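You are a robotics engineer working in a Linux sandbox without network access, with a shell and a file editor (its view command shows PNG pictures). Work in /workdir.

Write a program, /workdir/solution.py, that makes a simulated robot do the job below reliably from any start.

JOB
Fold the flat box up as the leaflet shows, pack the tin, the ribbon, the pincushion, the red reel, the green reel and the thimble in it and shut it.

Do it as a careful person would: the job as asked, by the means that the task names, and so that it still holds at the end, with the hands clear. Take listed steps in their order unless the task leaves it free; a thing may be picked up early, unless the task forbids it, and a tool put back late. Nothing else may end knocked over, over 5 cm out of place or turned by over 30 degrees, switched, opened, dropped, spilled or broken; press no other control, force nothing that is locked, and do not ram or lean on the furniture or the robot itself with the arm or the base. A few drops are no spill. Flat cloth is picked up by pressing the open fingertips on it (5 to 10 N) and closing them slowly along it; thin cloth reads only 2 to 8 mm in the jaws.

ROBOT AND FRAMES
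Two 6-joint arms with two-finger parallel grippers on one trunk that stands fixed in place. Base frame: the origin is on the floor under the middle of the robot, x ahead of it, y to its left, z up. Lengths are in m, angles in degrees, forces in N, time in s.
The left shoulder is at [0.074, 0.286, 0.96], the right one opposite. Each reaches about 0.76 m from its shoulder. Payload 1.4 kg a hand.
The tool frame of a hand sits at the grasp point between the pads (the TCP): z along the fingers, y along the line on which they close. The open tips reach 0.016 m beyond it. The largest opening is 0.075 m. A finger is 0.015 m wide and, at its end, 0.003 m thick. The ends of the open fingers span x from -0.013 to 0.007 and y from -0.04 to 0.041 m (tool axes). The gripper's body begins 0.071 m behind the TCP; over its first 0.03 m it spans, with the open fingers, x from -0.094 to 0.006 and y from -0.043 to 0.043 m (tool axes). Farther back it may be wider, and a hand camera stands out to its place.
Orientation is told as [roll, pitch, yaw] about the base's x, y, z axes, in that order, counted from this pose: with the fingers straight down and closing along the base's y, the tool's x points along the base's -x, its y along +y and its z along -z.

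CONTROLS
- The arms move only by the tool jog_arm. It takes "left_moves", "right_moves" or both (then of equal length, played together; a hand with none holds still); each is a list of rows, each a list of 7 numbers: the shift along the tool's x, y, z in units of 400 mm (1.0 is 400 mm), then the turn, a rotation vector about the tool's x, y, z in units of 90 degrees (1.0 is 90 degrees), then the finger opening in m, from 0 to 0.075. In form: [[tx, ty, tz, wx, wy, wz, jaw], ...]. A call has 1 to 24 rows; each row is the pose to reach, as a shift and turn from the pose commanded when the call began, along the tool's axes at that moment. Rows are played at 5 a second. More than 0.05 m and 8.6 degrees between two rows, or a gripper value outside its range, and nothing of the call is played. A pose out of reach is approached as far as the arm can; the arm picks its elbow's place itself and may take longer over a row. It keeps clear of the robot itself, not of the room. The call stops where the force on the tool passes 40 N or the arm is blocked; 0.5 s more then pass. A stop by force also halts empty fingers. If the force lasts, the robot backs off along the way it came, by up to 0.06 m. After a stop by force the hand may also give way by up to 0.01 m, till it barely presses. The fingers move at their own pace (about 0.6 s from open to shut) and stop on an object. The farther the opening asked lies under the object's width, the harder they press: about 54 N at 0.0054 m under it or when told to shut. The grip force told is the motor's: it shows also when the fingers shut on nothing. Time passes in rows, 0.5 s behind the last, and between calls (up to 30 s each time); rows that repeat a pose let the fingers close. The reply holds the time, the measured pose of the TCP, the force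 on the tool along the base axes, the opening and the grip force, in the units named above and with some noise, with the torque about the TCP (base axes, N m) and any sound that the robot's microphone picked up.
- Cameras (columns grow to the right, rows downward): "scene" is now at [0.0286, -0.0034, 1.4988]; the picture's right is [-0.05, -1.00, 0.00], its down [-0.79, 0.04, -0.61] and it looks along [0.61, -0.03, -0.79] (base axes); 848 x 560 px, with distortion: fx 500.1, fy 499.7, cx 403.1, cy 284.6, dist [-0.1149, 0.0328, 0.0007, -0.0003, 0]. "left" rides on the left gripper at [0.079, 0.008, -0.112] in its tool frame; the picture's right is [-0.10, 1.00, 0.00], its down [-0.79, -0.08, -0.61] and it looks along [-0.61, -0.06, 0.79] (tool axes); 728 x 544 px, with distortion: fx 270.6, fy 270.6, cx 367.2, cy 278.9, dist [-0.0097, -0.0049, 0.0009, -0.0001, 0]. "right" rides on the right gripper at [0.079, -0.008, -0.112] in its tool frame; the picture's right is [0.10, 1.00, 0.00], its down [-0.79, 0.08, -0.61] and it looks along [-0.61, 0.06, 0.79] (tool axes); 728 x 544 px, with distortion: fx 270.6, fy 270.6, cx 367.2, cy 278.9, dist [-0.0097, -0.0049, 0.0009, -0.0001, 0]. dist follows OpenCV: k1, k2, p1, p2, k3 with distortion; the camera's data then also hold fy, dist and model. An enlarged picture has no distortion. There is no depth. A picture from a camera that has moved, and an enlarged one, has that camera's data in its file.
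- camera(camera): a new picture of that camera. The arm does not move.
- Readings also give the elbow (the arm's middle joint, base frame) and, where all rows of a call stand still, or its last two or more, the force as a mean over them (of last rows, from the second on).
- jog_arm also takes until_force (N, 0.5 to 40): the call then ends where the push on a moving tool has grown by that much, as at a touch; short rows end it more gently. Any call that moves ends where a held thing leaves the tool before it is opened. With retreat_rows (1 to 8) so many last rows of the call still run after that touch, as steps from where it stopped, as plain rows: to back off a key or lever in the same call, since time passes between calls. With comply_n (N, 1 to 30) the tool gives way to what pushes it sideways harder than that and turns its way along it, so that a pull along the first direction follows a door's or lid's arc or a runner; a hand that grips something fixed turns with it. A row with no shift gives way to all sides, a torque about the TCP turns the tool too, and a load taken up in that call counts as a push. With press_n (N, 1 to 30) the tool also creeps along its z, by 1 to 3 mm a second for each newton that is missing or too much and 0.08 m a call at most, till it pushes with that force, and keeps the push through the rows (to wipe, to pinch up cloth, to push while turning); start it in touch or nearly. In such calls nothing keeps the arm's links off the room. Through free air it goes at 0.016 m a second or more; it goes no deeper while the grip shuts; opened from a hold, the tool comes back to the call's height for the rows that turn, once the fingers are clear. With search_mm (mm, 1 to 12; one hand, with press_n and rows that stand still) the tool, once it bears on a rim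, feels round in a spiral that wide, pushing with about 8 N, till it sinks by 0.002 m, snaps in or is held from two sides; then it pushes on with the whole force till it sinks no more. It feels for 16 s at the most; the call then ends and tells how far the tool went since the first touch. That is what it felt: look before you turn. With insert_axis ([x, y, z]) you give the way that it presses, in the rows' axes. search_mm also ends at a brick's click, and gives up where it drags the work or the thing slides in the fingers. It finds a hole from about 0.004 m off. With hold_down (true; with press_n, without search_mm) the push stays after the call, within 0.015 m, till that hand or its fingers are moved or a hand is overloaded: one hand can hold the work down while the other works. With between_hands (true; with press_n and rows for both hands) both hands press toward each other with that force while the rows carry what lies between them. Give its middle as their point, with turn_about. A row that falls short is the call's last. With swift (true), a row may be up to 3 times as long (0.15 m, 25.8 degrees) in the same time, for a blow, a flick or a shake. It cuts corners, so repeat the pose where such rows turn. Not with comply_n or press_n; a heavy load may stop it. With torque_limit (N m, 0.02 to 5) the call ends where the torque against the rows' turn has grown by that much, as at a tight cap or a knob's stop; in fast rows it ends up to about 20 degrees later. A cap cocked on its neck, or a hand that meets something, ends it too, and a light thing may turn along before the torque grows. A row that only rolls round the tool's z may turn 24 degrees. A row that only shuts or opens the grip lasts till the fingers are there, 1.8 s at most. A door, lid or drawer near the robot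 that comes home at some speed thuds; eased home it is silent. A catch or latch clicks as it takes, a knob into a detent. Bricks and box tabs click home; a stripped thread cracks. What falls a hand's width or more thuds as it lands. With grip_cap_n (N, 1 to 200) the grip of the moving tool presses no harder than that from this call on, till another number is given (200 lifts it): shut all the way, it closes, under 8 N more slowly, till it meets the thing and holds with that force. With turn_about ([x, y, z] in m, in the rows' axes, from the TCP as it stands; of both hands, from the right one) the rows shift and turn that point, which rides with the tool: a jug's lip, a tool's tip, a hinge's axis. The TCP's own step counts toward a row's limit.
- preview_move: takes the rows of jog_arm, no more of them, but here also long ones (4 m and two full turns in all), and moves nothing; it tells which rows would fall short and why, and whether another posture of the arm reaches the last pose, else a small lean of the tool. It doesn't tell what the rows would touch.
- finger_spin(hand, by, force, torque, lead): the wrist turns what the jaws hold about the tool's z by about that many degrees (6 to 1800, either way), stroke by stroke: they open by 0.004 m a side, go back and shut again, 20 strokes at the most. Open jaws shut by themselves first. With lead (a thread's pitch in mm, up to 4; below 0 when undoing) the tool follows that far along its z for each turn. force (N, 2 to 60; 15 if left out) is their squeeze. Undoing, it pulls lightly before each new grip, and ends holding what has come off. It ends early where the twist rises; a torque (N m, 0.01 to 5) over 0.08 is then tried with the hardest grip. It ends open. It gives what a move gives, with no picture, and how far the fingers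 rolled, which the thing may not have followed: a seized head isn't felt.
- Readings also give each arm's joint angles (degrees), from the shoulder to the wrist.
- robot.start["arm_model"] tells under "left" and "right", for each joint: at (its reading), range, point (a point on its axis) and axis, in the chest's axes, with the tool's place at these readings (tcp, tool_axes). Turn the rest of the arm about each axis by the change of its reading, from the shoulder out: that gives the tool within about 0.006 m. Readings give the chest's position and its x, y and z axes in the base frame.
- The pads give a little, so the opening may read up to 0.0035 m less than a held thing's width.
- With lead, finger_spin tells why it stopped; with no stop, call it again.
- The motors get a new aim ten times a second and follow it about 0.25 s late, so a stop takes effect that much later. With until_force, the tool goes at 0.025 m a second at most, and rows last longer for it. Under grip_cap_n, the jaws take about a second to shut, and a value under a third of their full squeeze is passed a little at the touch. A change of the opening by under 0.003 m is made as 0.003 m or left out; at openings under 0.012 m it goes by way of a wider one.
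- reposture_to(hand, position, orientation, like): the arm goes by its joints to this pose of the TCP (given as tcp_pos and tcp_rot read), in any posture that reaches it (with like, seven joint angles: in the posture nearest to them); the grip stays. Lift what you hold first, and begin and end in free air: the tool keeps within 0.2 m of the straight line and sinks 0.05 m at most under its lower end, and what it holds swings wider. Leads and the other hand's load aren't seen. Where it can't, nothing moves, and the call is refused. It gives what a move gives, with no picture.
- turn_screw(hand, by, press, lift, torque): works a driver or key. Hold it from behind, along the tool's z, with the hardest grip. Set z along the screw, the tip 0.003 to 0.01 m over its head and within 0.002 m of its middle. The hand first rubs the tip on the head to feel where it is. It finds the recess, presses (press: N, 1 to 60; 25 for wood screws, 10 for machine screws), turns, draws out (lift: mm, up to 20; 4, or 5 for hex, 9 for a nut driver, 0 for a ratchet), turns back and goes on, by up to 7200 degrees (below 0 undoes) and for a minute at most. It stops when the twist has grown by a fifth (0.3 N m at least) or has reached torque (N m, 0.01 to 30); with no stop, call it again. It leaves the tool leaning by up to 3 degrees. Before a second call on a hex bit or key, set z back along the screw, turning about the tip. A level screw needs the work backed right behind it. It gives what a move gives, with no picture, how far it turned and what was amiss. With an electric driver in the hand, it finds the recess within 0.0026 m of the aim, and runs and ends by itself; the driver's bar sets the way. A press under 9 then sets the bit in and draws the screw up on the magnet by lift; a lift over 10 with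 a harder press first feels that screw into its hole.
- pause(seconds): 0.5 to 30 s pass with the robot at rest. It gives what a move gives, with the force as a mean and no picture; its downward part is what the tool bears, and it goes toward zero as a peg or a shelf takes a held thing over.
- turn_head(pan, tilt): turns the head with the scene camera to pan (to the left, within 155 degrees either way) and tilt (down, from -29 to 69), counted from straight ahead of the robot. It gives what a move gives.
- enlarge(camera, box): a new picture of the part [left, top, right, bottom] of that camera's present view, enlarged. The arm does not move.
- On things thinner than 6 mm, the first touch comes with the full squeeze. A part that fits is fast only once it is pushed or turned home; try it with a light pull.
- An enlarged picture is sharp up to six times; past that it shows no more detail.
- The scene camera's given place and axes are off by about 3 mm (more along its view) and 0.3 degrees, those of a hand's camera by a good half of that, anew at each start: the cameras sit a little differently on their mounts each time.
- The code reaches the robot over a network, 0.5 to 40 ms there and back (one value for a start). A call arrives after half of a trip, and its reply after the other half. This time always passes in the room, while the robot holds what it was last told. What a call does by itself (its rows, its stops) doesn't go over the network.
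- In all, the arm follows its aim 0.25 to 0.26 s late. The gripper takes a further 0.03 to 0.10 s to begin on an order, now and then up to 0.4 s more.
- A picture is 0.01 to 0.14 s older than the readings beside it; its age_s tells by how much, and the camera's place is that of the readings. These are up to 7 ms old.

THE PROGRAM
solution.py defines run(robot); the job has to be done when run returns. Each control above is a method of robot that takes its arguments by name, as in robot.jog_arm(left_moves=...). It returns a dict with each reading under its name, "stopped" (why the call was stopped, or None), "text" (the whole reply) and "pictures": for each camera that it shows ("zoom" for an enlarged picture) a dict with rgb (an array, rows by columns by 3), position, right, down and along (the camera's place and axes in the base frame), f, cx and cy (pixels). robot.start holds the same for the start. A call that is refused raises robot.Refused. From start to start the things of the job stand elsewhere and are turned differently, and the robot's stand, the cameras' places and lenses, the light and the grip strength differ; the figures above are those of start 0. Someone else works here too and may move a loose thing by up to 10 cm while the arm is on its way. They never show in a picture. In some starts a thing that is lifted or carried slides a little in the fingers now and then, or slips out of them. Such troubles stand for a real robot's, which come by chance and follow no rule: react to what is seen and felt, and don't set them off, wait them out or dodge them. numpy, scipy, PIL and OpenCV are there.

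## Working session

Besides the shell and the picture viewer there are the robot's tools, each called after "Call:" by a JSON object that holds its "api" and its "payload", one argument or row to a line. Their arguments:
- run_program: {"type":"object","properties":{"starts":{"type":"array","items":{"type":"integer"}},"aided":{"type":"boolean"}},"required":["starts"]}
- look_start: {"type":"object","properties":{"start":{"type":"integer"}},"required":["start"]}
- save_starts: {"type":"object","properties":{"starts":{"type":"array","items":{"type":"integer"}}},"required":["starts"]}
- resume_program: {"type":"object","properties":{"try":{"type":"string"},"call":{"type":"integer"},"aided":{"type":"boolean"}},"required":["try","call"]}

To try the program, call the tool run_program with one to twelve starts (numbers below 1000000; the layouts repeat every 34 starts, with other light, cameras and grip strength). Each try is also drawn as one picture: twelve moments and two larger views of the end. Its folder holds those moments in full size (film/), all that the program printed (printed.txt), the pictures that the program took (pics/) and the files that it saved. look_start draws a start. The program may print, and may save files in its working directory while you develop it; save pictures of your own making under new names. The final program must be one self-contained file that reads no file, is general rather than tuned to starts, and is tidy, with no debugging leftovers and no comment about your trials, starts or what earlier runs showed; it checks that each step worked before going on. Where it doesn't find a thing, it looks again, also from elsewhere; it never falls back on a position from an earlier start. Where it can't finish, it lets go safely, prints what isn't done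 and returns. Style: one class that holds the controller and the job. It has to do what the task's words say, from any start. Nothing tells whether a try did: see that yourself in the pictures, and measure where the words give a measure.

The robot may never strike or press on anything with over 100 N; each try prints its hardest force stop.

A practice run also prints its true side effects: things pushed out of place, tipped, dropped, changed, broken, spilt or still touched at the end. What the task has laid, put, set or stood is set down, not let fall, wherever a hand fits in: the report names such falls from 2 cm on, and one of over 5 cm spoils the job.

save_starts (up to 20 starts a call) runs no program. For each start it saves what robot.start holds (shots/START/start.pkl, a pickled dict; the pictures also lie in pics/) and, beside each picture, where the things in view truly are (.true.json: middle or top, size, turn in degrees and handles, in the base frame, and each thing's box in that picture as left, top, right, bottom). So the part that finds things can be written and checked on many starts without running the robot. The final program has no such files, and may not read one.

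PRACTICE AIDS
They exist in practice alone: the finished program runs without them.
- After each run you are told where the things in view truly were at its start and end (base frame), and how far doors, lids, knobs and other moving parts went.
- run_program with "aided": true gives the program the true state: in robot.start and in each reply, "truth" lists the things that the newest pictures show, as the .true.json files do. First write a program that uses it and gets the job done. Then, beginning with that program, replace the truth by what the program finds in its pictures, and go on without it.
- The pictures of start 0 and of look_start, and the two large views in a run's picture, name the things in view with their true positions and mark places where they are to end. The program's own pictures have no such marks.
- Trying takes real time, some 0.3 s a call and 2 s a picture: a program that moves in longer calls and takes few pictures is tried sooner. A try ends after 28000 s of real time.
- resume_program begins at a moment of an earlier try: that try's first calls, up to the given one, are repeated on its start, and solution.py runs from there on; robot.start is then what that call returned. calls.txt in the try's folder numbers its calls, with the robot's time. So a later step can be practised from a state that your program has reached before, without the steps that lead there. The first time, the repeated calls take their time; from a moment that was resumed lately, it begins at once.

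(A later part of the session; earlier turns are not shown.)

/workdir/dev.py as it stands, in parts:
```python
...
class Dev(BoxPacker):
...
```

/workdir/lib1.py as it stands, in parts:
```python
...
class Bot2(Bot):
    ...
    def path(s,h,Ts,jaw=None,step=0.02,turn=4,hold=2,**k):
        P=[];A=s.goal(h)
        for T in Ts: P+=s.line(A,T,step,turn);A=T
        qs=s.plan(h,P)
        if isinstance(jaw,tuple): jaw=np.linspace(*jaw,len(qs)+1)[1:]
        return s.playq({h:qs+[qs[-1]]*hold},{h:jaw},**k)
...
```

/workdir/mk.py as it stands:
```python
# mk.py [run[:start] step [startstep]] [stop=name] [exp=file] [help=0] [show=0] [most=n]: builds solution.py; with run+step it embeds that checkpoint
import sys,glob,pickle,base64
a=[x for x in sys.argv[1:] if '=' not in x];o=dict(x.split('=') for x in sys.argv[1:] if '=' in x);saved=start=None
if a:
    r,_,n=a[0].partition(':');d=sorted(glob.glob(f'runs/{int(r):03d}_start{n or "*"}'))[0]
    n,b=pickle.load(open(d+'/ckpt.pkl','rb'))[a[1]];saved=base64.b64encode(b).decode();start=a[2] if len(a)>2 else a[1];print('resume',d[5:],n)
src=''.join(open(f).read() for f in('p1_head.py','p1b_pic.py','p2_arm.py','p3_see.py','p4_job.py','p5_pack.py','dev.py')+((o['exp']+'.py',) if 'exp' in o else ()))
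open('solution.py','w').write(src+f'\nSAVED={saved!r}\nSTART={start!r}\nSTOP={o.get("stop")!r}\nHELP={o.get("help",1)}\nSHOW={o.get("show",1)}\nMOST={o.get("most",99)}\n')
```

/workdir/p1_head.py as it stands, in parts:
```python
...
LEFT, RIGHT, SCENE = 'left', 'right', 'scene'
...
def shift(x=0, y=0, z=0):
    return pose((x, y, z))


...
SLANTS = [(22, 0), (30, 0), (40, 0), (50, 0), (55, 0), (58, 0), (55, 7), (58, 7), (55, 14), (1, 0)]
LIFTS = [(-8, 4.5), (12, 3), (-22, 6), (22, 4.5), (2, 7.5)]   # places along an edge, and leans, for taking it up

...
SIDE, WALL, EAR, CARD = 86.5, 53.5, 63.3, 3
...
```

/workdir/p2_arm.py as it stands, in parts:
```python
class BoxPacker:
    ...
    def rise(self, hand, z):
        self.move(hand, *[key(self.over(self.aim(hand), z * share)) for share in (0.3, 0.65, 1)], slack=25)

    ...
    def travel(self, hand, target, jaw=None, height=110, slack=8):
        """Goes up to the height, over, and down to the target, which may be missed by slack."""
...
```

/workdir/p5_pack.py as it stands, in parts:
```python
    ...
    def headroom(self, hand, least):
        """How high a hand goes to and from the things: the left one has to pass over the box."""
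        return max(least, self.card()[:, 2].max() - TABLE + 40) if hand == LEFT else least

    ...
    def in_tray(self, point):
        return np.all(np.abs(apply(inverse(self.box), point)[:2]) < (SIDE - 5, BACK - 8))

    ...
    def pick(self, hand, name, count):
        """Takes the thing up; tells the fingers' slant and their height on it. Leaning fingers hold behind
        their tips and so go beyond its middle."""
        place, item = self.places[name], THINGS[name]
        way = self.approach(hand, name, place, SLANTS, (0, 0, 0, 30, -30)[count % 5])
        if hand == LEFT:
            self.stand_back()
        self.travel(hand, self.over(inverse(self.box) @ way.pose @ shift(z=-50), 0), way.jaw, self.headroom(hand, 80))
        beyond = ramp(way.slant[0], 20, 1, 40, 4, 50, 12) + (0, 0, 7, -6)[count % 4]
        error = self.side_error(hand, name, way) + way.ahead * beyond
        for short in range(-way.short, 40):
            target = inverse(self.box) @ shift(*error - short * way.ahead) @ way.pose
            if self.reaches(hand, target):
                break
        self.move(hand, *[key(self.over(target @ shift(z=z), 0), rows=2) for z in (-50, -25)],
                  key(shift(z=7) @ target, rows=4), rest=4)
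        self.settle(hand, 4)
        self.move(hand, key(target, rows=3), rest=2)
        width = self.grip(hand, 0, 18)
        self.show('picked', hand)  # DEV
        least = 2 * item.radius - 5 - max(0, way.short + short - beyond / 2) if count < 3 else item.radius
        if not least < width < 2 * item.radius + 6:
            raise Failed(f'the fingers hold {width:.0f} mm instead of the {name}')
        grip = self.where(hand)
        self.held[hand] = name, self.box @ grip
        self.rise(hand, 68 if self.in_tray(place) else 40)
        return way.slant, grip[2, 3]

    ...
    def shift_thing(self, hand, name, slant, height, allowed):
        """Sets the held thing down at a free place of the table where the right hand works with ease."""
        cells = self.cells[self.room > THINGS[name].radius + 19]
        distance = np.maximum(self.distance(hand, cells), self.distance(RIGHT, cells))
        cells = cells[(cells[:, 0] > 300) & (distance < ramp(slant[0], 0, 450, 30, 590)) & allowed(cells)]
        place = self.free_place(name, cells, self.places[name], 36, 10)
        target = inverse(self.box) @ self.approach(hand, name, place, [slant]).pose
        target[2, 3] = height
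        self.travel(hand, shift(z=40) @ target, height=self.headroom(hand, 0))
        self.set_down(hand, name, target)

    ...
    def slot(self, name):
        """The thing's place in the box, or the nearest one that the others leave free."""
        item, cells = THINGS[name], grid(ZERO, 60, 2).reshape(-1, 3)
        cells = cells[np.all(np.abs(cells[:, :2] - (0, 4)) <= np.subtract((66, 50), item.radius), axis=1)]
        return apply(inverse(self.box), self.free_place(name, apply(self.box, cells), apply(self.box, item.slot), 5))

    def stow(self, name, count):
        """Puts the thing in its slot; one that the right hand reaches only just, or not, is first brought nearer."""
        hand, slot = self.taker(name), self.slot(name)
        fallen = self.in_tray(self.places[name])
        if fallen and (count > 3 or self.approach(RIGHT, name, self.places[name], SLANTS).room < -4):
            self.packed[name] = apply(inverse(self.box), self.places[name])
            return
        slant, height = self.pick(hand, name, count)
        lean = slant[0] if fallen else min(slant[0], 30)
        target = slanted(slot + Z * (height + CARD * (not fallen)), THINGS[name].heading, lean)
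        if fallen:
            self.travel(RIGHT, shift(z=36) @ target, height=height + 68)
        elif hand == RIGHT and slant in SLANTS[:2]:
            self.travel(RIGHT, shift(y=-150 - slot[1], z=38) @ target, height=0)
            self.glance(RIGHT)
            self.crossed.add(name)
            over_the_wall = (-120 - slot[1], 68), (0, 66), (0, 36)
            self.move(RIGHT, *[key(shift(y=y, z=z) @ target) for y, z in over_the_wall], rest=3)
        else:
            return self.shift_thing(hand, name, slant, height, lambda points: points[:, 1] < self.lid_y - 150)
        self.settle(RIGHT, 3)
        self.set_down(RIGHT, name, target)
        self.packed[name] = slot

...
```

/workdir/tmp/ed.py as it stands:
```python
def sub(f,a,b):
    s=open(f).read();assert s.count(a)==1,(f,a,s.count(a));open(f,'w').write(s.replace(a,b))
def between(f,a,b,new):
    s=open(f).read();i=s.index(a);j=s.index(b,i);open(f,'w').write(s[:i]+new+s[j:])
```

```bash
cd /workdir && for n in 3523 3557 3489 3421; do echo == $n; sed -n '/# room/,/# place/p' runs/080_start$n/dev.txt | cut -c1-190; done
```

```text
== 3523
# room 44 t60
  49 things tin[0 1] rib[-1  2] pin[-1  1] red[-1  2] gre[-1  2] thi[-3  0]
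 > making room 0 49
   way right tin [414. -12.] (30, 0) 0 jaw 75 room 33 head 39
   seen [ 2.2 -2.7]
   61 picked r(-41,-286,10.5) e(-4,-0,-2) w46.2 f(-1,-1,5) box(-0,0,1 y0 t0)
   way right tin [400. -65.] (30, 0) 0 jaw 75 room 27 head 35
   68 set r(-66,-338,9.9) e(-7,-2,-1) w46.2 f(-2,-1,9) box(-0,0,1 y0 t0)
  81 things tin[-1  1] rib[-1  2] pin[-1  1] red[-1  2] gre[-1  2] thi[-3  0]
 > making room 1 81
   way right red reel [510.  24.] (30, 0) 0 jaw 62 room 43 head 36
   seen [ 5.1 -1.2]
   95 picked r(64,-255,16.7) e(3,2,-0) w30.8 f(-2,-1,4) box(-0,0,1 y0 t0)
   way right red reel [535. -35.] (30, 0) 0 jaw 62 room 36 head 29
   104 set r(76,-318,16.2) e(-2,-3,-1) w30.8 f(-0,-0,6) box(-0,0,1 y0 t0)
  117 things tin[-1  1] rib[-1  2] pin[-1  1] red[-2  1] gre[-1  2] thi[-3 -1]
 > making room 2 117
   way left green reel [662. 164.] (30, 0) 0 jaw 62 room 43 head -13
   seen [12.8 -5.2]
   135 picked l(216,-124,9.1) e(-3,4,-8) w31.1 f(-9,2,1) box(-0,0,1 y0 t0)
   way left green reel [ 360. -130.] (30, 0) 0 jaw 62 room 16 head -55
   144 set l(-109,-398,8.1) e(-6,1,-1) w31.1 f(-1,1,7) box(-0,0,1 y0 t0)
  159 things tin[-1  1] rib[-1  2] pin[-1  2] red[0 2] gre[0 1] thi[-3  0]
# place 159 t173
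== 3557
# room 44 t60
  49 things tin[-2  1] rib[-3  1] pin[-3  2] red[-3  1] gre[-2  1] thi[-4  1]
 > making room 0 49
   way right tin [412. -12.] (30, 0) 0 jaw 75 room 32 head 39
   seen [-39.3 -38.8]
!! making room: the tin has been moved
  61 things tin[-3  1] rib[-3  1] pin[-3  2] red[-3  2] gre[-2  1] thi[-4  0]
 > making room 1 61
   way right red reel [508.  24.] (30, 0) 0 jaw 62 room 43 head 36
   seen [ 5.7 -1. ]
   75 picked r(60,-256,14.3) e(1,1,-3) w30.7 f(0,-0,2) box(-0,0,1 y0 t0)
   way right red reel [535. -35.] (30, 0) 0 jaw 62 room 33 head 29
   84 set r(77,-320,13.7) e(-1,-4,-1) w30.7 f(0,-0,6) box(-0,0,1 y0 t0)
  97 things tin[-3  1] rib[-3  1] pin[-3  2] red[-3  1] gre[-2  1] thi[-5  1]
 > making room 2 97
   way left green reel [661. 163.] (30, 0) 0 jaw 62 room 43 head -13
   seen [14.6 -3.5]
   115 picked l(217,-125,11.4) e(-2,1,-6) w31.0 f(-6,0,2) box(-0,0,1 y0 t0)
   way left green reel [ 400. -120.] (30, 0) 0 jaw 62 room 21 head -51
   124 set l(-68,-388,10.3) e(-6,3,-1) w31.0 f(-1,1,9) box(-0,0,1 y0 t0)
  139 things tin[-3  1] rib[-3  1] pin[-2  1] red[-3  1] gre[-3  1] thi[-5  1]
# place 139 t157
== 3489
# room 44 t60
  49 things tin[ 0 -2] rib[ 0 -1] pin[ 0 -1] red[ 0 -1] gre[ 0 -1] thi[-2 -3]
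 > making room 0 49
   way right tin [414. -15.] (30, 0) 0 jaw 75 room 33 head 39
   seen [-33.8  47. ]
!! making room: the tin has been moved
  61 things tin[ 0 -2] rib[ 0 -1] pin[ 0 -1] red[ 0 -1] gre[ 0 -1] thi[-1 -2]
 > making room 1 61
   way right red reel [511.  21.] (30, 0) 0 jaw 62 room 43 head 35
   seen [5.6 0. ]
   73 picked r(58,-256,14.1) e(-3,2,-3) w30.7 f(-3,-2,2) box(-0,2,1 y0 t0)
   way right red reel [535. -35.] (30, 0) 0 jaw 62 room 36 head 29
   80 set r(75,-318,13.9) e(-2,-4,-0) w30.7 f(1,0,6) box(-0,2,1 y0 t0)
  93 things tin[ 0 -2] rib[ 0 -1] pin[ 0 -1] red[ 0 -1] gre[ 0 -1] thi[-1 -3]
 > making room 2 93
   way left green reel [663. 161.] (30, 0) 0 jaw 62 room 43 head -13
   seen [12.6 -2.8]
   109 picked l(219,-129,11.5) e(-1,-2,-6) w31.4 f(-7,1,1) box(-0,2,1 y0 t0)
   way left green reel [410. -65.] (30, 0) 0 jaw 62 room 43 head -46
   116 set l(-56,-335,10.4) e(-6,1,-1) w31.4 f(-1,-0,5) box(-0,2,1 y0 t0)
  129 things tin[ 0 -2] rib[ 0 -1] pin[ 0 -1] red[ 0 -1] gre[ 0 -2] thi[-1 -3]
 > making room 3 129
   way right tin [376.  34.] (30, 0) 0 jaw 75 room 34 head 47
   seen [ 3.  -0.6]
   141 picked r(-77,-235,9.8) e(-4,-0,-3) w46.2 f(1,-0,4) box(-0,2,1 y0 t0)
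   way right tin [330. -65.] (30, 0) 0 jaw 75 room 17 head 41
   148 set r(-137,-333,8.7) e(-8,-3,-1) w46.2 f(-2,-2,12) box(-0,2,1 y0 t0)
  161 things tin[ 0 -2] rib[ 0 -1] pin[ 0 -1] red[ 0 -1] gre[ 0 -2] thi[-1 -3]
# place 161 t186
== 3421
# room 44 t61
  49 things tin[-2  1] rib[-3  2] pin[-3  1] red[-3  2] gre[-4  2] thi[-5  0]
 > making room 0 49
   way right tin [412. -12.] (30, 0) 0 jaw 75 room 32 head 39
   seen [ 4.9 -1.2]
   63 picked r(-41,-285,11.7) e(-1,1,-1) w46.2 f(-1,0,4) box(-1,0,1 y0 t0)
   way right tin [395. -65.] (30, 0) 0 jaw 75 room 30 head 35
   72 set r(-70,-338,10.9) e(-6,-2,-1) w46.2 f(-1,-2,10) box(-1,0,1 y0 t0)
  85 things tin[-2  2] rib[-4  2] pin[-3  1] red[-3  2] gre[-4  2] thi[-5  0]
 > making room 1 85
   way right red reel [508.  24.] (30, 0) 0 jaw 62 room 43 head 36
   seen [ 9.3 -1.1]
   99 picked r(61,-257,14.5) e(2,1,-3) w30.8 f(-0,1,3) box(-1,0,1 y0 t0)
   way right red reel [535. -35.] (30, 0) 0 jaw 62 room 33 head 29
   108 set r(73,-319,13.6) e(-4,-4,-1) w30.8 f(-1,-2,6) box(-1,0,1 y0 t0)
  121 things tin[-2  2] rib[-3  2] pin[-3  1] red[-4  1] gre[-4  2] thi[-5  0]
 > making room 2 121
   way left green reel [659. 164.] (30, 0) 0 jaw 62 room 43 head -13
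   seen [15.9 -3.6]
   137 picked l(213,-126,10.9) e(-3,-1,-6) w30.8 f(3,-1,2) box(-1,0,1 y0 t0)
   way left green reel [ 320. -100.] (30, 0) 0 jaw 62 room 14 head -57
   144 set l(-148,-364,10.5) e(-6,2,-0) w30.0 f(-1,0,6) box(-1,0,1 y0 t0)
  157 things tin[-2  2] rib[-3  2] pin[-3  1] red[-3  1] gre[-2  1] thi[-5  0]
# place 157 t177
```

```bash
cd /workdir && for n in 3523 3557 3421; do echo == $n; sed -n '/# place/,$p' runs/080_start$n/dev.txt | cut -c1-190; done; cat tr.py | head -20
```

```text
== 3523
# place 159 t173
 > placing the box 0 159
   183 dragged l(-74,104,9.0) e(-4,0,2) w0.0 f(3,6,6) r(-91,-208,9.0) e(4,-4,2) w0.0 f(7,4,8) 
  194 S (400,233,2.2) off(-0,0,2 y-0.2) c [0, 0, 0]
# far 194 t207
== 3557
# place 139 t157
 > placing the box 0 139
   163 dragged l(-79,109,10.6) e(1,4,4) w0.0 f(4,5,7) r(-89,-205,9.3) e(5,0,3) w0.0 f(6,4,8) 
  174 S (393,230,1.6) off(1,0,2 y0.4) c [0, 0, 0]
# far 174 t192
== 3421
# place 157 t177
 > placing the box 0 157
   181 dragged l(-80,108,10.1) e(2,3,4) w0.0 f(3,6,7) r(-93,-207,8.4) e(3,-2,2) w0.0 f(5,4,8) 
  192 S (398,232,1.9) off(-0,0,2 y0.1) c [0, 0, 0]
# far 192 t211
import sys,glob,pickle
r,_,n=sys.argv[1].partition(':');d=sorted(glob.glob(f'runs/{int(r):03d}_start{n or "*"}'))[0];T=pickle.load(open(d+'/trace.pkl','rb'));a,b=int(sys.argv[2]),int(sys.argv[3])
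for t in T:
    if a<=int(t.split()[0])<=b: print(t[:150])
```

View /workdir/runs/080_start3523/film.png

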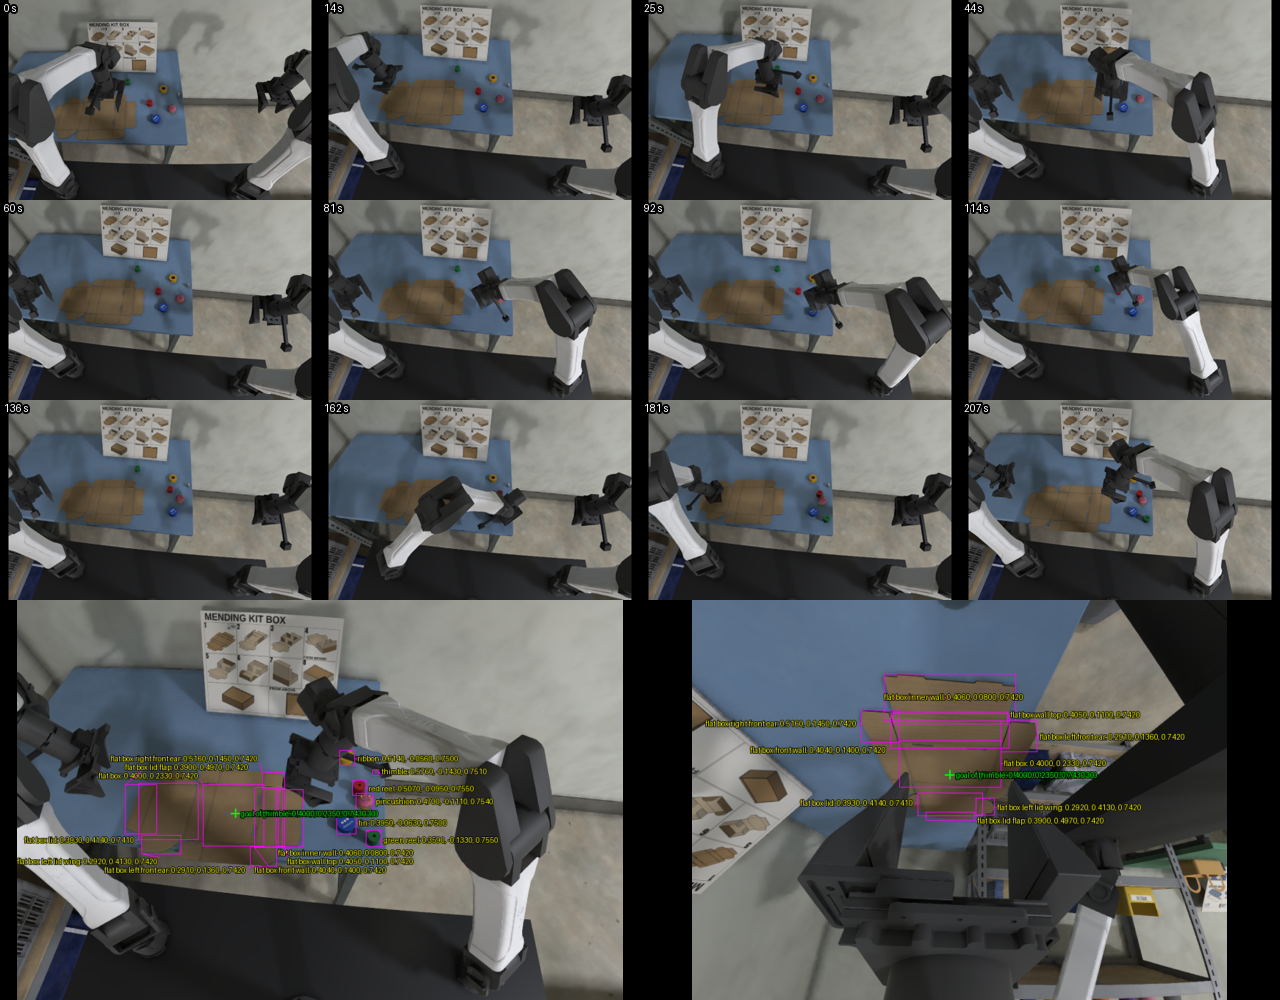

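```bash
cd /workdir && python3 tr.py 080:3523 118 156; python3 tr.py 080:3523 84 112; python3 tr.py 080:3421 130 146
```

```text
119 j l(-125,251,159.6) e(-3,-3,-0) w75.1 f(0,0,-1) q[-42  6 112 46 93  6]
121 j r(-179,-664,162.4) e(1,0,2) w38.9 f(2,-0,0) q[-22 -5 123 49 86 -22]
123 j l(191,-125,83.0) e(-2,-7,3) w62.1 f(-8,1,0) q[14 60 51 39 91 4]
125 j l(191,-125,62.5) e(-2,-7,2) w62.1 f(0,0,1) q[14 61 53 35 91 3]
128 j l(217,-133,25.4) e(-2,-5,1) w62.1 f(-9,3,1) q[14 74 36 39 91 4]
130 j l(220,-126,25.3) e(1,1,1) w62.1 f(-7,2,1) q[13 74 36 39 91 4]
132 j l(215,-124,11.5) e(-4,3,-6) w62.1 f(-6,2,2) q[13 74 38 38 92 4]
134 j l(216,-124,9.1) e(-3,4,-8) w31.1 f(-9,2,1) q[13 75 38 37 91 4]
137 j l(223,-125,63.5) e(4,2,7) w31.1 f(-4,-0,-0) q[13 73 29 46 92 4]
139 j l(211,-126,45.3) e(-8,2,-12) w31.1 f(8,-2,-2) q[13 74 32 46 91 4]
141 j l(-108,-400,40.0) e(-5,-1,-9) w31.1 f(4,-6,-1) q[56 47 84 19 90 5]
143 j l(-109,-398,8.1) e(-6,1,-1) w31.1 f(-1,1,7) q[56 50 87 13 90 5]
146 j l(-108,-398,9.5) e(-6,1,0) w31.1 f(-0,0,3) q[56 50 87 13 91 5]
148 j l(-107,-401,10.6) e(-4,-2,1) w38.9 f(0,1,1) q[56 50 87 13 91 5]
150 j l(-113,-388,33.9) e(-4,1,-5) w38.9 f(4,-4,-1) q[56 45 90 15 90 5]
152 j l(-112,-389,76.9) e(-2,-1,-2) w38.9 f(-2,-1,-2) q[56 40 88 21 90 5]
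154 j l(-120,253,160.6) e(1,-0,1) w38.9 f(4,2,1) q[-42  7 111 46 93  6]
156 j l(-121,253,160.4) e(1,-1,0) w38.9 f(3,2,0) q[-42  7 111 46 93  6]
85 j r(35,-263,62.3) e(-0,5,2) w62.1 f(1,1,2) q[36 48 78 26 90 0]
88 j r(55,-257,22.8) e(-6,-0,-1) w62.1 f(-6,-4,2) q[35 58 69 27 90 -1]
90 j r(60,-256,23.1) e(-1,1,-1) w62.1 f(-6,-4,2) q[35 58 68 26 90 -1]
92 j r(64,-254,19.1) e(3,2,2) w62.1 f(0,0,3) q[35 59 69 24 90 -1]
94 j r(64,-255,16.7) e(3,2,-0) w30.8 f(-2,-1,4) q[35 59 69 24 90 -1]
97 j r(67,-253,56.3) e(6,3,-1) w30.8 f(-1,0,-2) q[35 56 66 30 90 -1]
99 j r(63,-253,55.6) e(3,3,-1) w30.8 f(4,4,-2) q[35 55 66 31 90 -1]
101 j r(75,-319,49.5) e(-3,-4,-7) w30.8 f(7,4,-1) q[29 52 73 29 90 0]
103 j r(76,-318,16.2) e(-2,-3,-1) w30.8 f(-0,-0,6) q[29 55 75 22 91 0]
106 j r(77,-317,17.3) e(-1,-2,1) w30.8 f(0,0,0) q[29 55 75 22 91 0]
108 j r(77,-317,17.3) e(-1,-2,1) w38.9 f(-1,-2,1) q[29 55 75 22 90 0]
110 j r(68,-323,44.7) e(1,-3,-2) w38.9 f(4,3,-2) q[29 50 79 24 90 0]
112 j r(69,-322,83.5) e(3,-2,-3) w38.9 f(0,0,-2) q[29 47 75 30 90 0]
132 j l(214,-126,24.8) e(-1,-1,1) w62.1 f(-9,2,2) q[13 72 41 37 91 3]
134 j l(213,-126,13.7) e(-3,-1,-3) w62.1 f(2,-0,2) q[13 72 42 35 91 3]
136 j l(213,-126,10.9) e(-3,-1,-6) w30.8 f(3,-1,2) q[13 73 42 35 91 3]
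139 j l(213,-125,47.3) e(-3,-0,-10) w30.8 f(-2,-0,-2) q[13 72 36 43 91 3]
141 j l(-148,-364,43.0) e(-6,3,-8) w30.0 f(3,-4,-3) q[ 58 37 102 11 90  5]
143 j l(-148,-364,10.5) e(-6,2,-0) w30.0 f(-1,0,6) q[ 58 41 104  5 91  5]
146 j l(-147,-365,11.3) e(-6,1,0) w30.0 f(-2,3,1) q[ 58 41 104  4 91  5]
```

```bash
cd /workdir; grep -l "left the tool\|slipped" runs/07[5-8]*/dev.txt runs/078*/printed.txt 2>/dev/null
```

```text
runs/075_start111/dev.txt
runs/075_start115/dev.txt
runs/076_start146/dev.txt
runs/076_start151/dev.txt
runs/077_start176/dev.txt
runs/077_start188/dev.txt
```

```bash
cd /workdir && grep -n -B2 -A3 "left the tool\|slipped" runs/07[5-8]*/dev.txt | cut -c1-200 | head -90
```

```text
runs/075_start111/dev.txt-60-   529 over r(-46,-56,38.5) e(-1,-5,-9) w64.5 f(-2,-3,5) fro=90 top=82 inn=13 box(-0,3,2 y5 t1)
runs/075_start111/dev.txt-61-   546 down r(-40,-59,22.0) e(5,3,3) w50.2 f(4,8,-0) fro=90 top=97 inn=34 box(7,-12,2 y2 t0)
runs/075_start111/dev.txt:62:   stopped stopped in row 3 (right hand): the held thing left the tool; the commanded pose is now the measured one 548
runs/075_start111/dev.txt-63-   restate r(-41,-60,20.1) e(0,0,-0) w49.9 f(-1,-0,-0)
runs/075_start111/dev.txt:64:!! folding the front wall: the arm was stopped: stopped in row 3 (right hand): the held thing left the tool; the commanded pose is now the measured one
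runs/075_start111/dev.txt-65-  558 S (389,224,2.6) off(-4,1,2 y-0.6) fro=52/52 top=63/57 inn=8/16 c [0, 0, 0]
runs/075_start111/dev.txt-66- > folding the front wall 1 558
runs/075_start111/dev.txt-67-  563 g l [ 1.1 -0.7 -0. ] off(-3,0,2 y-0.5)
--
runs/075_start115/dev.txt-84-   715 up r(-41,-83,86.6) e(4,9,9) w44.8 f(-3,-5,1) nbe=98 fro=88 top=6 inn=5 box(2,7,4 y7 t2)
runs/075_start115/dev.txt-85-   720 over r(-47,-55,39.9) e(-2,-4,-8) w63.8 f(-3,-3,5) nbe=96 fro=90 top=80 inn=12 box(1,5,2 y6 t0)
runs/075_start115/dev.txt:86:   stopped stopped in row 1 (right hand): the held thing left the tool; the commanded pose is now the measured one 734
runs/075_start115/dev.txt-87-   restate r(-48,-61,17.9) e(-0,0,-0) w50.2 f(1,-0,-0)
runs/075_start115/dev.txt-88-   738 down r(-48,-61,18.0) e(-3,1,-1) w50.2 f(1,1,2) fro=88 top=96 inn=35 box(11,-15,12 y1 t7)
runs/075_start115/dev.txt-89-   743 squeezed r(-46,-58,17.0) e(-1,4,-2) w8.5 f(1,-1,3) box(15,5,16 y-1 t8)
--
runs/076_start146/dev.txt-64-   576 up r(-44,-83,87.5) e(1,9,10) w45.1 f(-4,-5,0) ns=92 fro=89 top=6 inn=5 box(3,2,3 y4 t1)
runs/076_start146/dev.txt-65-   581 over r(-43,-56,42.9) e(2,-4,-5) w64.0 f(-2,-5,6) ns=92 fro=90 top=69 inn=19 box(3,1,1 y4 t0)
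runs/076_start146/dev.txt:66:   stopped stopped in row 4 (right hand): the held thing left the tool; the commanded pose is now the measured one 593
runs/076_start146/dev.txt-67-   restate r(-54,-62,14.3) e(0,-0,-0) w48.5 f(-1,-1,-0)
runs/076_start146/dev.txt-68-   599 down r(-42,-62,17.2) e(3,-0,-2) w48.3 f(4,8,-0) fro=89 top=97 inn=37 box(16,-16,21 y1 t12)
runs/076_start146/dev.txt-69-   604 squeezed r(-46,-64,16.8) e(-1,-2,-2) w8.4 f(2,6,-1) box(13,-0,16 y-0 t9)
--
runs/076_start151/dev.txt-60-   527 over r(-46,-57,38.2) e(-1,-5,-9) w63.7 f(-2,-4,4) nbe=96 fro=90 top=83 inn=13 box(-1,3,2 y6 t0)
runs/076_start151/dev.txt-61-   544 down r(-39,-56,22.0) e(6,6,3) w50.2 f(3,7,-1) fro=89 top=97 inn=35 box(8,-9,2 y3 t0)
runs/076_start151/dev.txt:62:   stopped stopped in row 3 (right hand): the held thing left the tool; the commanded pose is now the measured one 546
runs/076_start151/dev.txt-63-   restate r(-41,-56,20.4) e(-0,0,-0) w50.2 f(-0,-1,-1)
runs/076_start151/dev.txt-64-   550 squeezed r(-40,-54,22.1) e(0,2,1) w8.6 f(2,3,-1) top=71 inn=110 box(12,9,12 y0 t4)
runs/076_start151/dev.txt-65-   555 drawn r(-51,-60,6.0) e(-11,-4,-11) w9.3 f(3,5,22) box(9,6,4 y1 t1)
--
runs/077_start176/dev.txt-62-   564 up r(-43,-82,87.5) e(2,10,10) w44.8 f(-5,-5,1) nbe=97 fro=89 top=6 inn=5 box(4,6,3 y7 t1)
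runs/077_start176/dev.txt-63-   569 over r(-43,-53,42.5) e(2,-2,-5) w63.7 f(-3,-6,4) nbe=97 fro=90 top=70 inn=19 box(3,6,1 y7 t0)
runs/077_start176/dev.txt:64:   stopped stopped in row 4 (right hand): the held thing left the tool; the commanded pose is now the measured one 581
runs/077_start176/dev.txt-65-   restate r(-47,-59,17.2) e(0,-0,-0) w50.6 f(-0,0,0)
runs/077_start176/dev.txt-66-   587 down r(-35,-62,15.9) e(4,-0,-3) w48.6 f(2,3,-2) fro=87 top=86 inn=46 box(15,-17,5 y1 t2)
runs/077_start176/dev.txt-67-   592 squeezed r(-38,-63,15.4) e(1,-1,-4) w8.3 f(2,7,0) box(13,2,5 y-0 t1)
--
runs/077_start188/dev.txt-62-   528 up r(-45,-82,85.4) e(0,10,8) w44.9 f(-4,-4,1) fro=89 top=6 inn=5 box(-2,-0,3 y3 t2)
runs/077_start188/dev.txt-63-   533 over r(-42,-54,43.3) e(3,-3,-4) w64.6 f(-2,-4,5) fro=90 top=69 inn=18 box(-2,-0,2 y3 t1)
runs/077_start188/dev.txt:64:   stopped stopped in row 4 (right hand): the held thing left the tool; the commanded pose is now the measured one 545
runs/077_start188/dev.txt-65-   restate r(-49,-64,14.8) e(-0,1,0) w49.4 f(1,0,1)
runs/077_start188/dev.txt-66-   551 down r(-36,-61,15.3) e(3,1,-4) w49.4 f(4,7,-2) fro=88 top=96 inn=35 box(6,-15,2 y2 t0)
runs/077_start188/dev.txt-67-   556 squeezed r(-38,-66,15.8) e(1,-4,-3) w8.4 f(2,2,-2) box(6,-0,4 y-0 t1)
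```

```bash
cd /workdir && cat > tmp/e81.py <<'E'
import sys;sys.path.insert(0,'tmp')
from ed import *
f='p5_pack.py'
sub(f,"self.rise(hand, 68 if self.in_tray(place) else 40)","self.rise(hand, 68 if self.in_tray(place) else CARRY)")
sub(f,"self.travel(hand, shift(z=40) @ target, height=self.headroom(hand, 0))","self.travel(hand, shift(z=CARRY) @ target, height=self.headroom(hand, 0))")
sub(f,"self.travel(RIGHT, shift(y=-150 - slot[1], z=38) @ target, height=0)","self.travel(RIGHT, shift(y=-150 - slot[1], z=CARRY - CARD) @ target, height=0)")
sub('p1_head.py',"LIFTS = [","CARRY = 49                                                    # how high a thing is carried: just over the others\nLIFTS = [")
E
python3 tmp/e81.py; grep -n -B4 -A2 "^CARRY" p1_head.py; python3 mk.py help=0 most=6; (python3 dry.py 21 edge=283 leaflet=660 pack=green_reel,663,162 -v > tmp/d1.txt &  python3 dry.py 21 edge=283 leaflet=660 pack=tin,700,110 -v > tmp/d2.txt; wait); for f in d1 d2; do grep -E "^  [a-z]+ .*(guard|!!)|left|!!|FAILED" tmp/$f.txt | cut -c1-200; done; grep -h edge runs/080*/dev.txt | cut -c1-50
```

```text
143-LOOKOUTS = [slanted((330, -170, 940), 10, 10), slanted((480, -120, 940), 20, 30), slanted((400, 60, 980), 60, 20)]
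144-
145-# Ways to take a thing: the fingers' lean, and how far they stay short of its middle.
146-SLANTS = [(22, 0), (30, 0), (40, 0), (50, 0), (55, 0), (58, 0), (55, 7), (58, 7), (55, 14), (1, 0)]
147:CARRY = 49                                                    # how high a thing is carried: just over the others
148-LIFTS = [(-8, 4.5), (12, 3), (-22, 6), (22, 4.5), (2, 7.5)]   # places along an edge, and leans, for taking it up
149-
  bear   guard 0 
  room   guard 0 !! leaf -25@104l:pick<succeeds
  place  cplate 30 low 57 guard 0 
  far    cmd 37 hands 45 cplate 36 low 44 guard 0 
  near   cmd 26 hands 28 cplate 31 low 42 card 17 guard 0 
  ears   cplate 55 low 28 card 47 guard 0 item 14 !! hands 17@480:succeeds<fold_ear
  front  cmd 28 hands 40 cplate 6 low 38 card 34 guard 0 item 20 
  fw     cmd 40 hands 39 cplate 13 low 29 card 25 guard 0 
  nw     cmd 36 hands 29 cplate 39 low 46 card 16 guard 0 item 56 
  flap   cmd 37 hands 40 cplate 42 low 29 card 23 guard 0 item 57 
  back   cplate 53 low 47 card 31 guard 0 item 55 
  pack   cplate 48 card 13 guard 0 !! leaf -31@1066l:pick<stow
  shut   cmd 40 hands 54 low 42 guard 0 !! card -33@1202l:together<both
   way left green reel [663. 162.] (30, 0) 0 jaw 62 room 43 head -13
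   way left green reel [ 415. -140.] (30, 0) 0 jaw 62 room 12 head -51
   way left green reel [663. 162.] (30, 0) 0 jaw 62 room 16 head -23
   way left green reel [530. -55.] (30, 0) 0 jaw 62 room 13 head -37
  bear   guard 0 
  room   guard 0 !! leaf -25@104l:pick<succeeds
  place  cplate 30 low 57 guard 0 
  far    cmd 37 hands 45 cplate 36 low 44 guard 0 
  near   cmd 26 hands 28 cplate 31 low 42 card 17 guard 0 
  ears   cplate 55 low 28 card 47 guard 0 item 14 !! hands 17@480:succeeds<fold_ear
  front  cmd 28 hands 40 cplate 6 low 38 card 34 guard 0 item 20 
  fw     cmd 40 hands 39 cplate 13 low 29 card 25 guard 0 
  nw     cmd 36 hands 29 cplate 39 low 46 card 16 guard 0 item 56 
  flap   cmd 37 hands 40 cplate 42 low 29 card 23 guard 0 item 57 
  back   cplate 53 low 47 card 31 guard 0 item 55 
  pack   cplate 48 low 38 card 17 guard 0 !! leaf -50@914l:pick<stow
  shut   cmd 40 hands 54 low 42 guard 0 item 58 !! card -33@1204l:together<both
   way left green reel [663. 162.] (30, 0) 0 jaw 62 room 43 head -13
   way left green reel [ 415. -140.] (30, 0) 0 jaw 62 room 12 head -51
   way left tin [700. 110.] (40, 0) 0 jaw 75 room 35 head -17
   way left tin [405. -55.] (40, 0) 0 jaw 75 room 16 head -66
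  edge 283 leaflet 760 far 390 near 404 [ 0.2  3.6
  edge 288 leaflet 765 far 390 near 404 [-0.6  2.8
  edge 288 leaflet 765 far 390 near 404 [-2.   1.8
  edge 288 leaflet 765 far 390 near 404 [-0.1  3.5
  edge 283 leaflet 760 far 390 near 404 [-1.   1.1
  edge 288 leaflet 765 far 390 near 404 [-0.7  2.7
```

```bash
cd /workdir && sed -i 's/^CARRY = 49 .*$/CARRY = 49                                                    # lifts a held thing just over the standing ones/' p1_head.py && cat > e5.py <<'E'

_mr=Dev.make_room
def _room(s):
    ft=s.find_things
    def f(): ft();s.places.pop('green reel',None)
    s.find_things=f
    try: _mr(s)
    finally: del s.find_things
Dev.make_room=_room
E
python3 mk.py help=0 most=6 exp=e5 && echo ok
```

```text
ok
```

Call:
{"api": "run_program", "payload": {
  "starts": [3625,3659,3693,3727],
  "aided": true
}}

```text
start 3625: the program ran to its end; ended at 1972 s after 2056 calls; force stops 0; side effects: none; picture: runs/081_start3625/film.png
truly, at the start (base frame, m): flat box middle [0.437, 0.275, 0.741], turned 4.0 degrees; tin middle [0.414, -0.013, 0.75], turned 137.0 degrees; flat box inside top [0.437, 0.277, 0.743], turned 4.0 degrees; ribbon middle [0.614, -0.056, 0.75], turned -146.0 degrees; pincushion middle [0.479, -0.099, 0.754], turned 18.0 degrees; red reel middle [0.511, 0.022, 0.755], turned -118.0 degrees; green reel middle [0.663, 0.162, 0.755], turned 76.0 degrees; thimble middle [0.576, -0.144, 0.751], turned -99.0 degrees; flat box left front ear middle [0.33, 0.176, 0.741], turned to -0.0 degrees (shut 90.0, open 0.0); flat box left side middle [0.324, 0.268, 0.741], turned to -0.0 degrees (shut 90.0, open 0.0); flat box front wall middle [0.443, 0.182, 0.741], turned to -0.0 degrees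 (shut 90.0, open 0.0); flat box wall top middle [0.445, 0.152, 0.741], turned to -0.0 degrees (shut 90.0, open 0.0); flat box inner wall middle [0.447, 0.123, 0.741], turned to -0.0 degrees (shut 90.0, open 0.0); flat box left back ear middle [0.319, 0.36, 0.741], turned to 0.0 degrees (shut 90.0, open 0.0); flat box back wall middle [0.431, 0.368, 0.741], turned to -0.0 degrees (shut 90.0, open 0.0); flat box right front ear middle [0.556, 0.19, 0.741], turned to -0.0 degrees (shut 90.0, open 0.0)
truly, at the end (base frame, m): flat box middle [0.392, 0.03, 0.741], turned 4.0 degrees; tin middle [0.345, 0.06, 0.753], turned -162.0 degrees; flat box inside top [0.392, 0.032, 0.743], turned 4.0 degrees; ribbon middle [0.39, 0.014, 0.753], turned -73.0 degrees; pincushion middle [0.43, 0.066, 0.757], turned 82.0 degrees; red reel middle [0.339, 0.014, 0.758], turned -62.0 degrees; green reel middle [0.441, 0.011, 0.758], turned 115.0 degrees; thimble middle [0.385, 0.078, 0.754], turned -111.0 degrees; flat box wall top middle [0.396, -0.033, 0.794], turned to 90.8 degrees (shut 90.0, open 0.0); flat box front wall middle [0.396, -0.037, 0.768], turned to 89.5 degrees (shut 90.0, open 0.0); flat box inner wall middle [0.396, -0.03, 0.768], turned to 88.4 degrees (shut 90.0, open 0.0); flat box lid flap middle [0.388, 0.085, 0.908], turned to 68.5 degrees (shut 90.0, open 0.0); flat box left side middle [0.305, 0.025, 0.768], turned to 89.3 degrees (shut 90.0, open 0.0); flat box right side middle [0.478, 0.036, 0.768], turned to 89.3 degrees (shut 90.0, open 0.0); flat box left lid wing middle [0.307, 0.093, 0.843], turned to 92.9 degrees (shut 90.0, open 0.0); flat box right lid wing middle [0.467, 0.104, 0.843], turned to 97.0 degrees (shut 90.0, open 0.0)
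truly, parts that move: flat box left front ear turns from 90 (shut) to 0 (open) degrees: -0 at the start, -28.3 to 155.8 on the way, 89.6 at the end; flat box left side turns from 90 (shut) to 0 (open) degrees: -0 at the start, -0 to 147 on the way, 89.3 at the end; flat box front wall turns from 90 (shut) to 0 (open) degrees: -0 at the start, -4.8 to 90.5 on the way, 89.5 at the end; flat box wall top turns from 90 (shut) to 0 (open) degrees: -0 at the start, -0.2 to 97.1 on the way, 90.8 at the end; flat box inner wall turns from 90 (shut) to 0 (open) degrees: -0 at the start, -0.4 to 107.1 on the way, 88.4 at the end; flat box left back ear turns from 90 (shut) to 0 (open) degrees: 0 at the start, -28.3 to 158 on the way, 91 at the end; flat box back wall turns from 90 (shut) to 0 (open) degrees: -0 at the start, -0.7 to 90.5 on the way, 56.5 at the end; flat box right front ear turns from 90 (shut) to 0 (open) degrees: -0 at the start, -24.8 to 152.5 on the way, 89.6 at the end
shut FAILED shutting the lid did not work mr1 gr1 gr2 ?fla lid1 ?top lid2 ?top ?top lid3 ?top ?top | 2 troubles, 2056 calls 1880 s

start 3659: the program ran to its end; ended at 1662 s after 1715 calls; force stops 0; side effects: none; picture: runs/081_start3659/film.png
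truly, at the start (base frame, m): flat box middle [0.437, 0.275, 0.741], turned 4.0 degrees; tin middle [0.414, -0.013, 0.75], turned 137.0 degrees; flat box inside top [0.437, 0.277, 0.743], turned 4.0 degrees; ribbon middle [0.614, -0.056, 0.75], turned -146.0 degrees; pincushion middle [0.479, -0.099, 0.754], turned 18.0 degrees; red reel middle [0.511, 0.022, 0.755], turned -118.0 degrees; green reel middle [0.663, 0.162, 0.755], turned 76.0 degrees; thimble middle [0.576, -0.144, 0.751], turned -99.0 degrees; flat box left front ear middle [0.33, 0.176, 0.741], turned to -0.0 degrees (shut 90.0, open 0.0); flat box left side middle [0.324, 0.268, 0.741], turned to -0.0 degrees (shut 90.0, open 0.0); flat box front wall middle [0.443, 0.182, 0.741], turned to -0.0 degrees (shut 90.0, open 0.0); flat box wall top middle [0.445, 0.152, 0.741], turned to -0.0 degrees (shut 90.0, open 0.0); flat box inner wall middle [0.447, 0.123, 0.741], turned to -0.0 degrees (shut 90.0, open 0.0); flat box left back ear middle [0.319, 0.36, 0.741], turned to 0.0 degrees (shut 90.0, open 0.0); flat box back wall middle [0.431, 0.368, 0.741], turned to -0.0 degrees (shut 90.0, open 0.0); flat box right front ear middle [0.556, 0.19, 0.741], turned to -0.0 degrees (shut 90.0, open 0.0)
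truly, at the end (base frame, m): flat box middle [0.392, 0.095, 0.741], turned 0.0 degrees; flat box inside top [0.392, 0.096, 0.743], turned 0.0 degrees; flat box back wall middle [0.392, 0.162, 0.768], turned to 87.8 degrees (shut 90.0, open 0.0); flat box left lid wing middle [0.311, 0.1, 0.771], turned to 94.7 degrees (shut 90.0, open 0.0); flat box lid middle [0.392, 0.102, 0.791], turned to 95.2 degrees (shut 90.0, open 0.0); flat box left side middle [0.305, 0.095, 0.768], turned to 89.8 degrees (shut 90.0, open 0.0)
truly, parts that move: flat box left front ear turns from 90 (shut) to 0 (open) degrees: -0 at the start, -11.9 to 155.1 on the way, 89.6 at the end; flat box left side turns from 90 (shut) to 0 (open) degrees: -0 at the start, -0 to 146.9 on the way, 89.8 at the end; flat box front wall turns from 90 (shut) to 0 (open) degrees: -0 at the start, -3.3 to 90.5 on the way, 89.5 at the end; flat box wall top turns from 90 (shut) to 0 (open) degrees: -0 at the start, -0.1 to 97.1 on the way, 87.9 at the end; flat box inner wall turns from 90 (shut) to 0 (open) degrees: -0 at the start, -0 to 108.7 on the way, 91.3 at the end; flat box left back ear turns from 90 (shut) to 0 (open) degrees: 0 at the start, -27.9 to 157.9 on the way, 89.6 at the end; flat box back wall turns from 90 (shut) to 0 (open) degrees: -0 at the start, -0.8 to 90.5 on the way, 87.8 at the end; flat box right front ear turns from 90 (shut) to 0 (open) degrees: -0 at the start, -27.9 to 158.3 on the way, 89.6 at the end
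end done mr1 gr1 gr2 | 1 troubles, 1715 calls 1521 s

start 3693: the program ran to its end; ended at 1779 s after 1832 calls; force stops 1, the hardest at 40 N; side effects: none; picture: runs/081_start3693/film.png
truly, at the start (base frame, m): flat box middle [0.437, 0.275, 0.741], turned 4.0 degrees; tin middle [0.414, -0.013, 0.75], turned 137.0 degrees; flat box inside top [0.437, 0.277, 0.743], turned 4.0 degrees; ribbon middle [0.614, -0.056, 0.75], turned -146.0 degrees; pincushion middle [0.479, -0.098, 0.754], turned 18.0 degrees; red reel middle [0.511, 0.022, 0.755], turned -118.0 degrees; green reel middle [0.663, 0.162, 0.755], turned 76.0 degrees; thimble middle [0.576, -0.143, 0.751], turned -99.0 degrees; flat box left front ear middle [0.33, 0.176, 0.741], turned to -0.0 degrees (shut 90.0, open 0.0); flat box left side middle [0.324, 0.268, 0.741], turned to -0.0 degrees (shut 90.0, open 0.0); flat box front wall middle [0.443, 0.182, 0.741], turned to -0.0 degrees (shut 90.0, open 0.0); flat box wall top middle [0.445, 0.152, 0.741], turned to -0.0 degrees (shut 90.0, open 0.0); flat box left back ear middle [0.318, 0.36, 0.741], turned to 0.0 degrees (shut 90.0, open 0.0); flat box inner wall middle [0.447, 0.123, 0.741], turned to -0.0 degrees (shut 90.0, open 0.0); flat box back wall middle [0.431, 0.368, 0.741], turned to -0.0 degrees (shut 90.0, open 0.0); flat box right front ear middle [0.556, 0.19, 0.741], turned to -0.0 degrees (shut 90.0, open 0.0)
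truly, at the end (base frame, m): flat box middle [0.39, 0.097, 0.741], turned 0.0 degrees; flat box inside top [0.39, 0.099, 0.743], turned 0.0 degrees; flat box back wall middle [0.39, 0.164, 0.768], turned to 87.8 degrees (shut 90.0, open 0.0); flat box left lid wing middle [0.311, 0.102, 0.772], turned to 97.4 degrees (shut 90.0, open 0.0); flat box lid middle [0.39, 0.104, 0.791], turned to 95.2 degrees (shut 90.0, open 0.0); flat box left side middle [0.304, 0.097, 0.768], turned to 89.8 degrees (shut 90.0, open 0.0)
truly, parts that move: flat box left front ear turns from 90 (shut) to 0 (open) degrees: -0 at the start, -39 to 155.5 on the way, 89.6 at the end; flat box left side turns from 90 (shut) to 0 (open) degrees: -0 at the start, -0 to 149.7 on the way, 89.8 at the end; flat box front wall turns from 90 (shut) to 0 (open) degrees: -0 at the start, -3.1 to 90.5 on the way, 89.5 at the end; flat box wall top turns from 90 (shut) to 0 (open) degrees: -0 at the start, -0.4 to 97.1 on the way, 87 at the end; flat box left back ear turns from 90 (shut) to 0 (open) degrees: 0 at the start, -40.2 to 158.8 on the way, 89.7 at the end; flat box inner wall turns from 90 (shut) to 0 (open) degrees: -0 at the start, -0.6 to 105.9 on the way, 92.2 at the end; flat box back wall turns from 90 (shut) to 0 (open) degrees: -0 at the start, -0.7 to 90.5 on the way, 87.8 at the end; flat box right front ear turns from 90 (shut) to 0 (open) degrees: -0 at the start, -25.2 to 151.6 on the way, 89.6 at the end
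end done mr1 rib1 gr1 gr2 gr3 ?nw | 3 troubles, 1832 calls 1619 s

start 3727: the program ran to its end; ended at 1639 s after 1674 calls; force stops 0; side effects: none; picture: runs/081_start3727/film.png
truly, at the start (base frame, m): flat box middle [0.437, 0.275, 0.741], turned 4.0 degrees; tin middle [0.414, -0.013, 0.75], turned 137.0 degrees; flat box inside top [0.437, 0.277, 0.743], turned 4.0 degrees; ribbon middle [0.614, -0.056, 0.75], turned -146.0 degrees; pincushion middle [0.479, -0.098, 0.754], turned 18.0 degrees; red reel middle [0.511, 0.022, 0.755], turned -118.0 degrees; green reel middle [0.663, 0.162, 0.755], turned 76.0 degrees; thimble middle [0.576, -0.143, 0.751], turned -99.0 degrees; flat box left side middle [0.324, 0.268, 0.741], turned to -0.0 degrees (shut 90.0, open 0.0); flat box left front ear middle [0.33, 0.176, 0.741], turned to -0.0 degrees (shut 90.0, open 0.0); flat box left back ear middle [0.318, 0.36, 0.741], turned to 0.0 degrees (shut 90.0, open 0.0); flat box front wall middle [0.443, 0.182, 0.741], turned to -0.0 degrees (shut 90.0, open 0.0); flat box wall top middle [0.445, 0.152, 0.741], turned to -0.0 degrees (shut 90.0, open 0.0); flat box back wall middle [0.431, 0.368, 0.741], turned to -0.0 degrees (shut 90.0, open 0.0); flat box inner wall middle [0.447, 0.123, 0.741], turned to -0.0 degrees (shut 90.0, open 0.0); flat box left lid wing middle [0.324, 0.453, 0.741], turned to 0.0 degrees (shut 90.0, open 0.0)
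truly, at the end (base frame, m): flat box middle [0.394, 0.093, 0.741], turned -2.0 degrees; flat box inside top [0.394, 0.095, 0.743], turned -2.0 degrees; flat box back wall middle [0.396, 0.161, 0.768], turned to 87.8 degrees (shut 90.0, open 0.0); flat box left lid wing middle [0.314, 0.101, 0.771], turned to 94.9 degrees (shut 90.0, open 0.0); flat box left side middle [0.307, 0.096, 0.768], turned to 89.8 degrees (shut 90.0, open 0.0); flat box lid middle [0.394, 0.1, 0.791], turned to 95.2 degrees (shut 90.0, open 0.0)
truly, parts that move: flat box left side turns from 90 (shut) to 0 (open) degrees: -0 at the start, -0 to 146.9 on the way, 89.8 at the end; flat box left front ear turns from 90 (shut) to 0 (open) degrees: -0 at the start, -27.9 to 156 on the way, 89.6 at the end; flat box left back ear turns from 90 (shut) to 0 (open) degrees: 0 at the start, -27.9 to 158.3 on the way, 89.6 at the end; flat box front wall turns from 90 (shut) to 0 (open) degrees: -0 at the start, -5.9 to 90.6 on the way, 89.5 at the end; flat box wall top turns from 90 (shut) to 0 (open) degrees: -0 at the start, -0.1 to 96.8 on the way, 84.9 at the end; flat box back wall turns from 90 (shut) to 0 (open) degrees: -0 at the start, -1.9 to 90.6 on the way, 87.8 at the end; flat box inner wall turns from 90 (shut) to 0 (open) degrees: -0 at the start, -0 to 107.7 on the way, 94.3 at the end; flat box left lid wing turns from 90 (shut) to 0 (open) degrees: 0 at the start, 0 to 161.7 on the way, 94.9 at the end
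end done mr1 gr1 gr2 gr3 | 2 troubles, 1674 calls 1506 s
```

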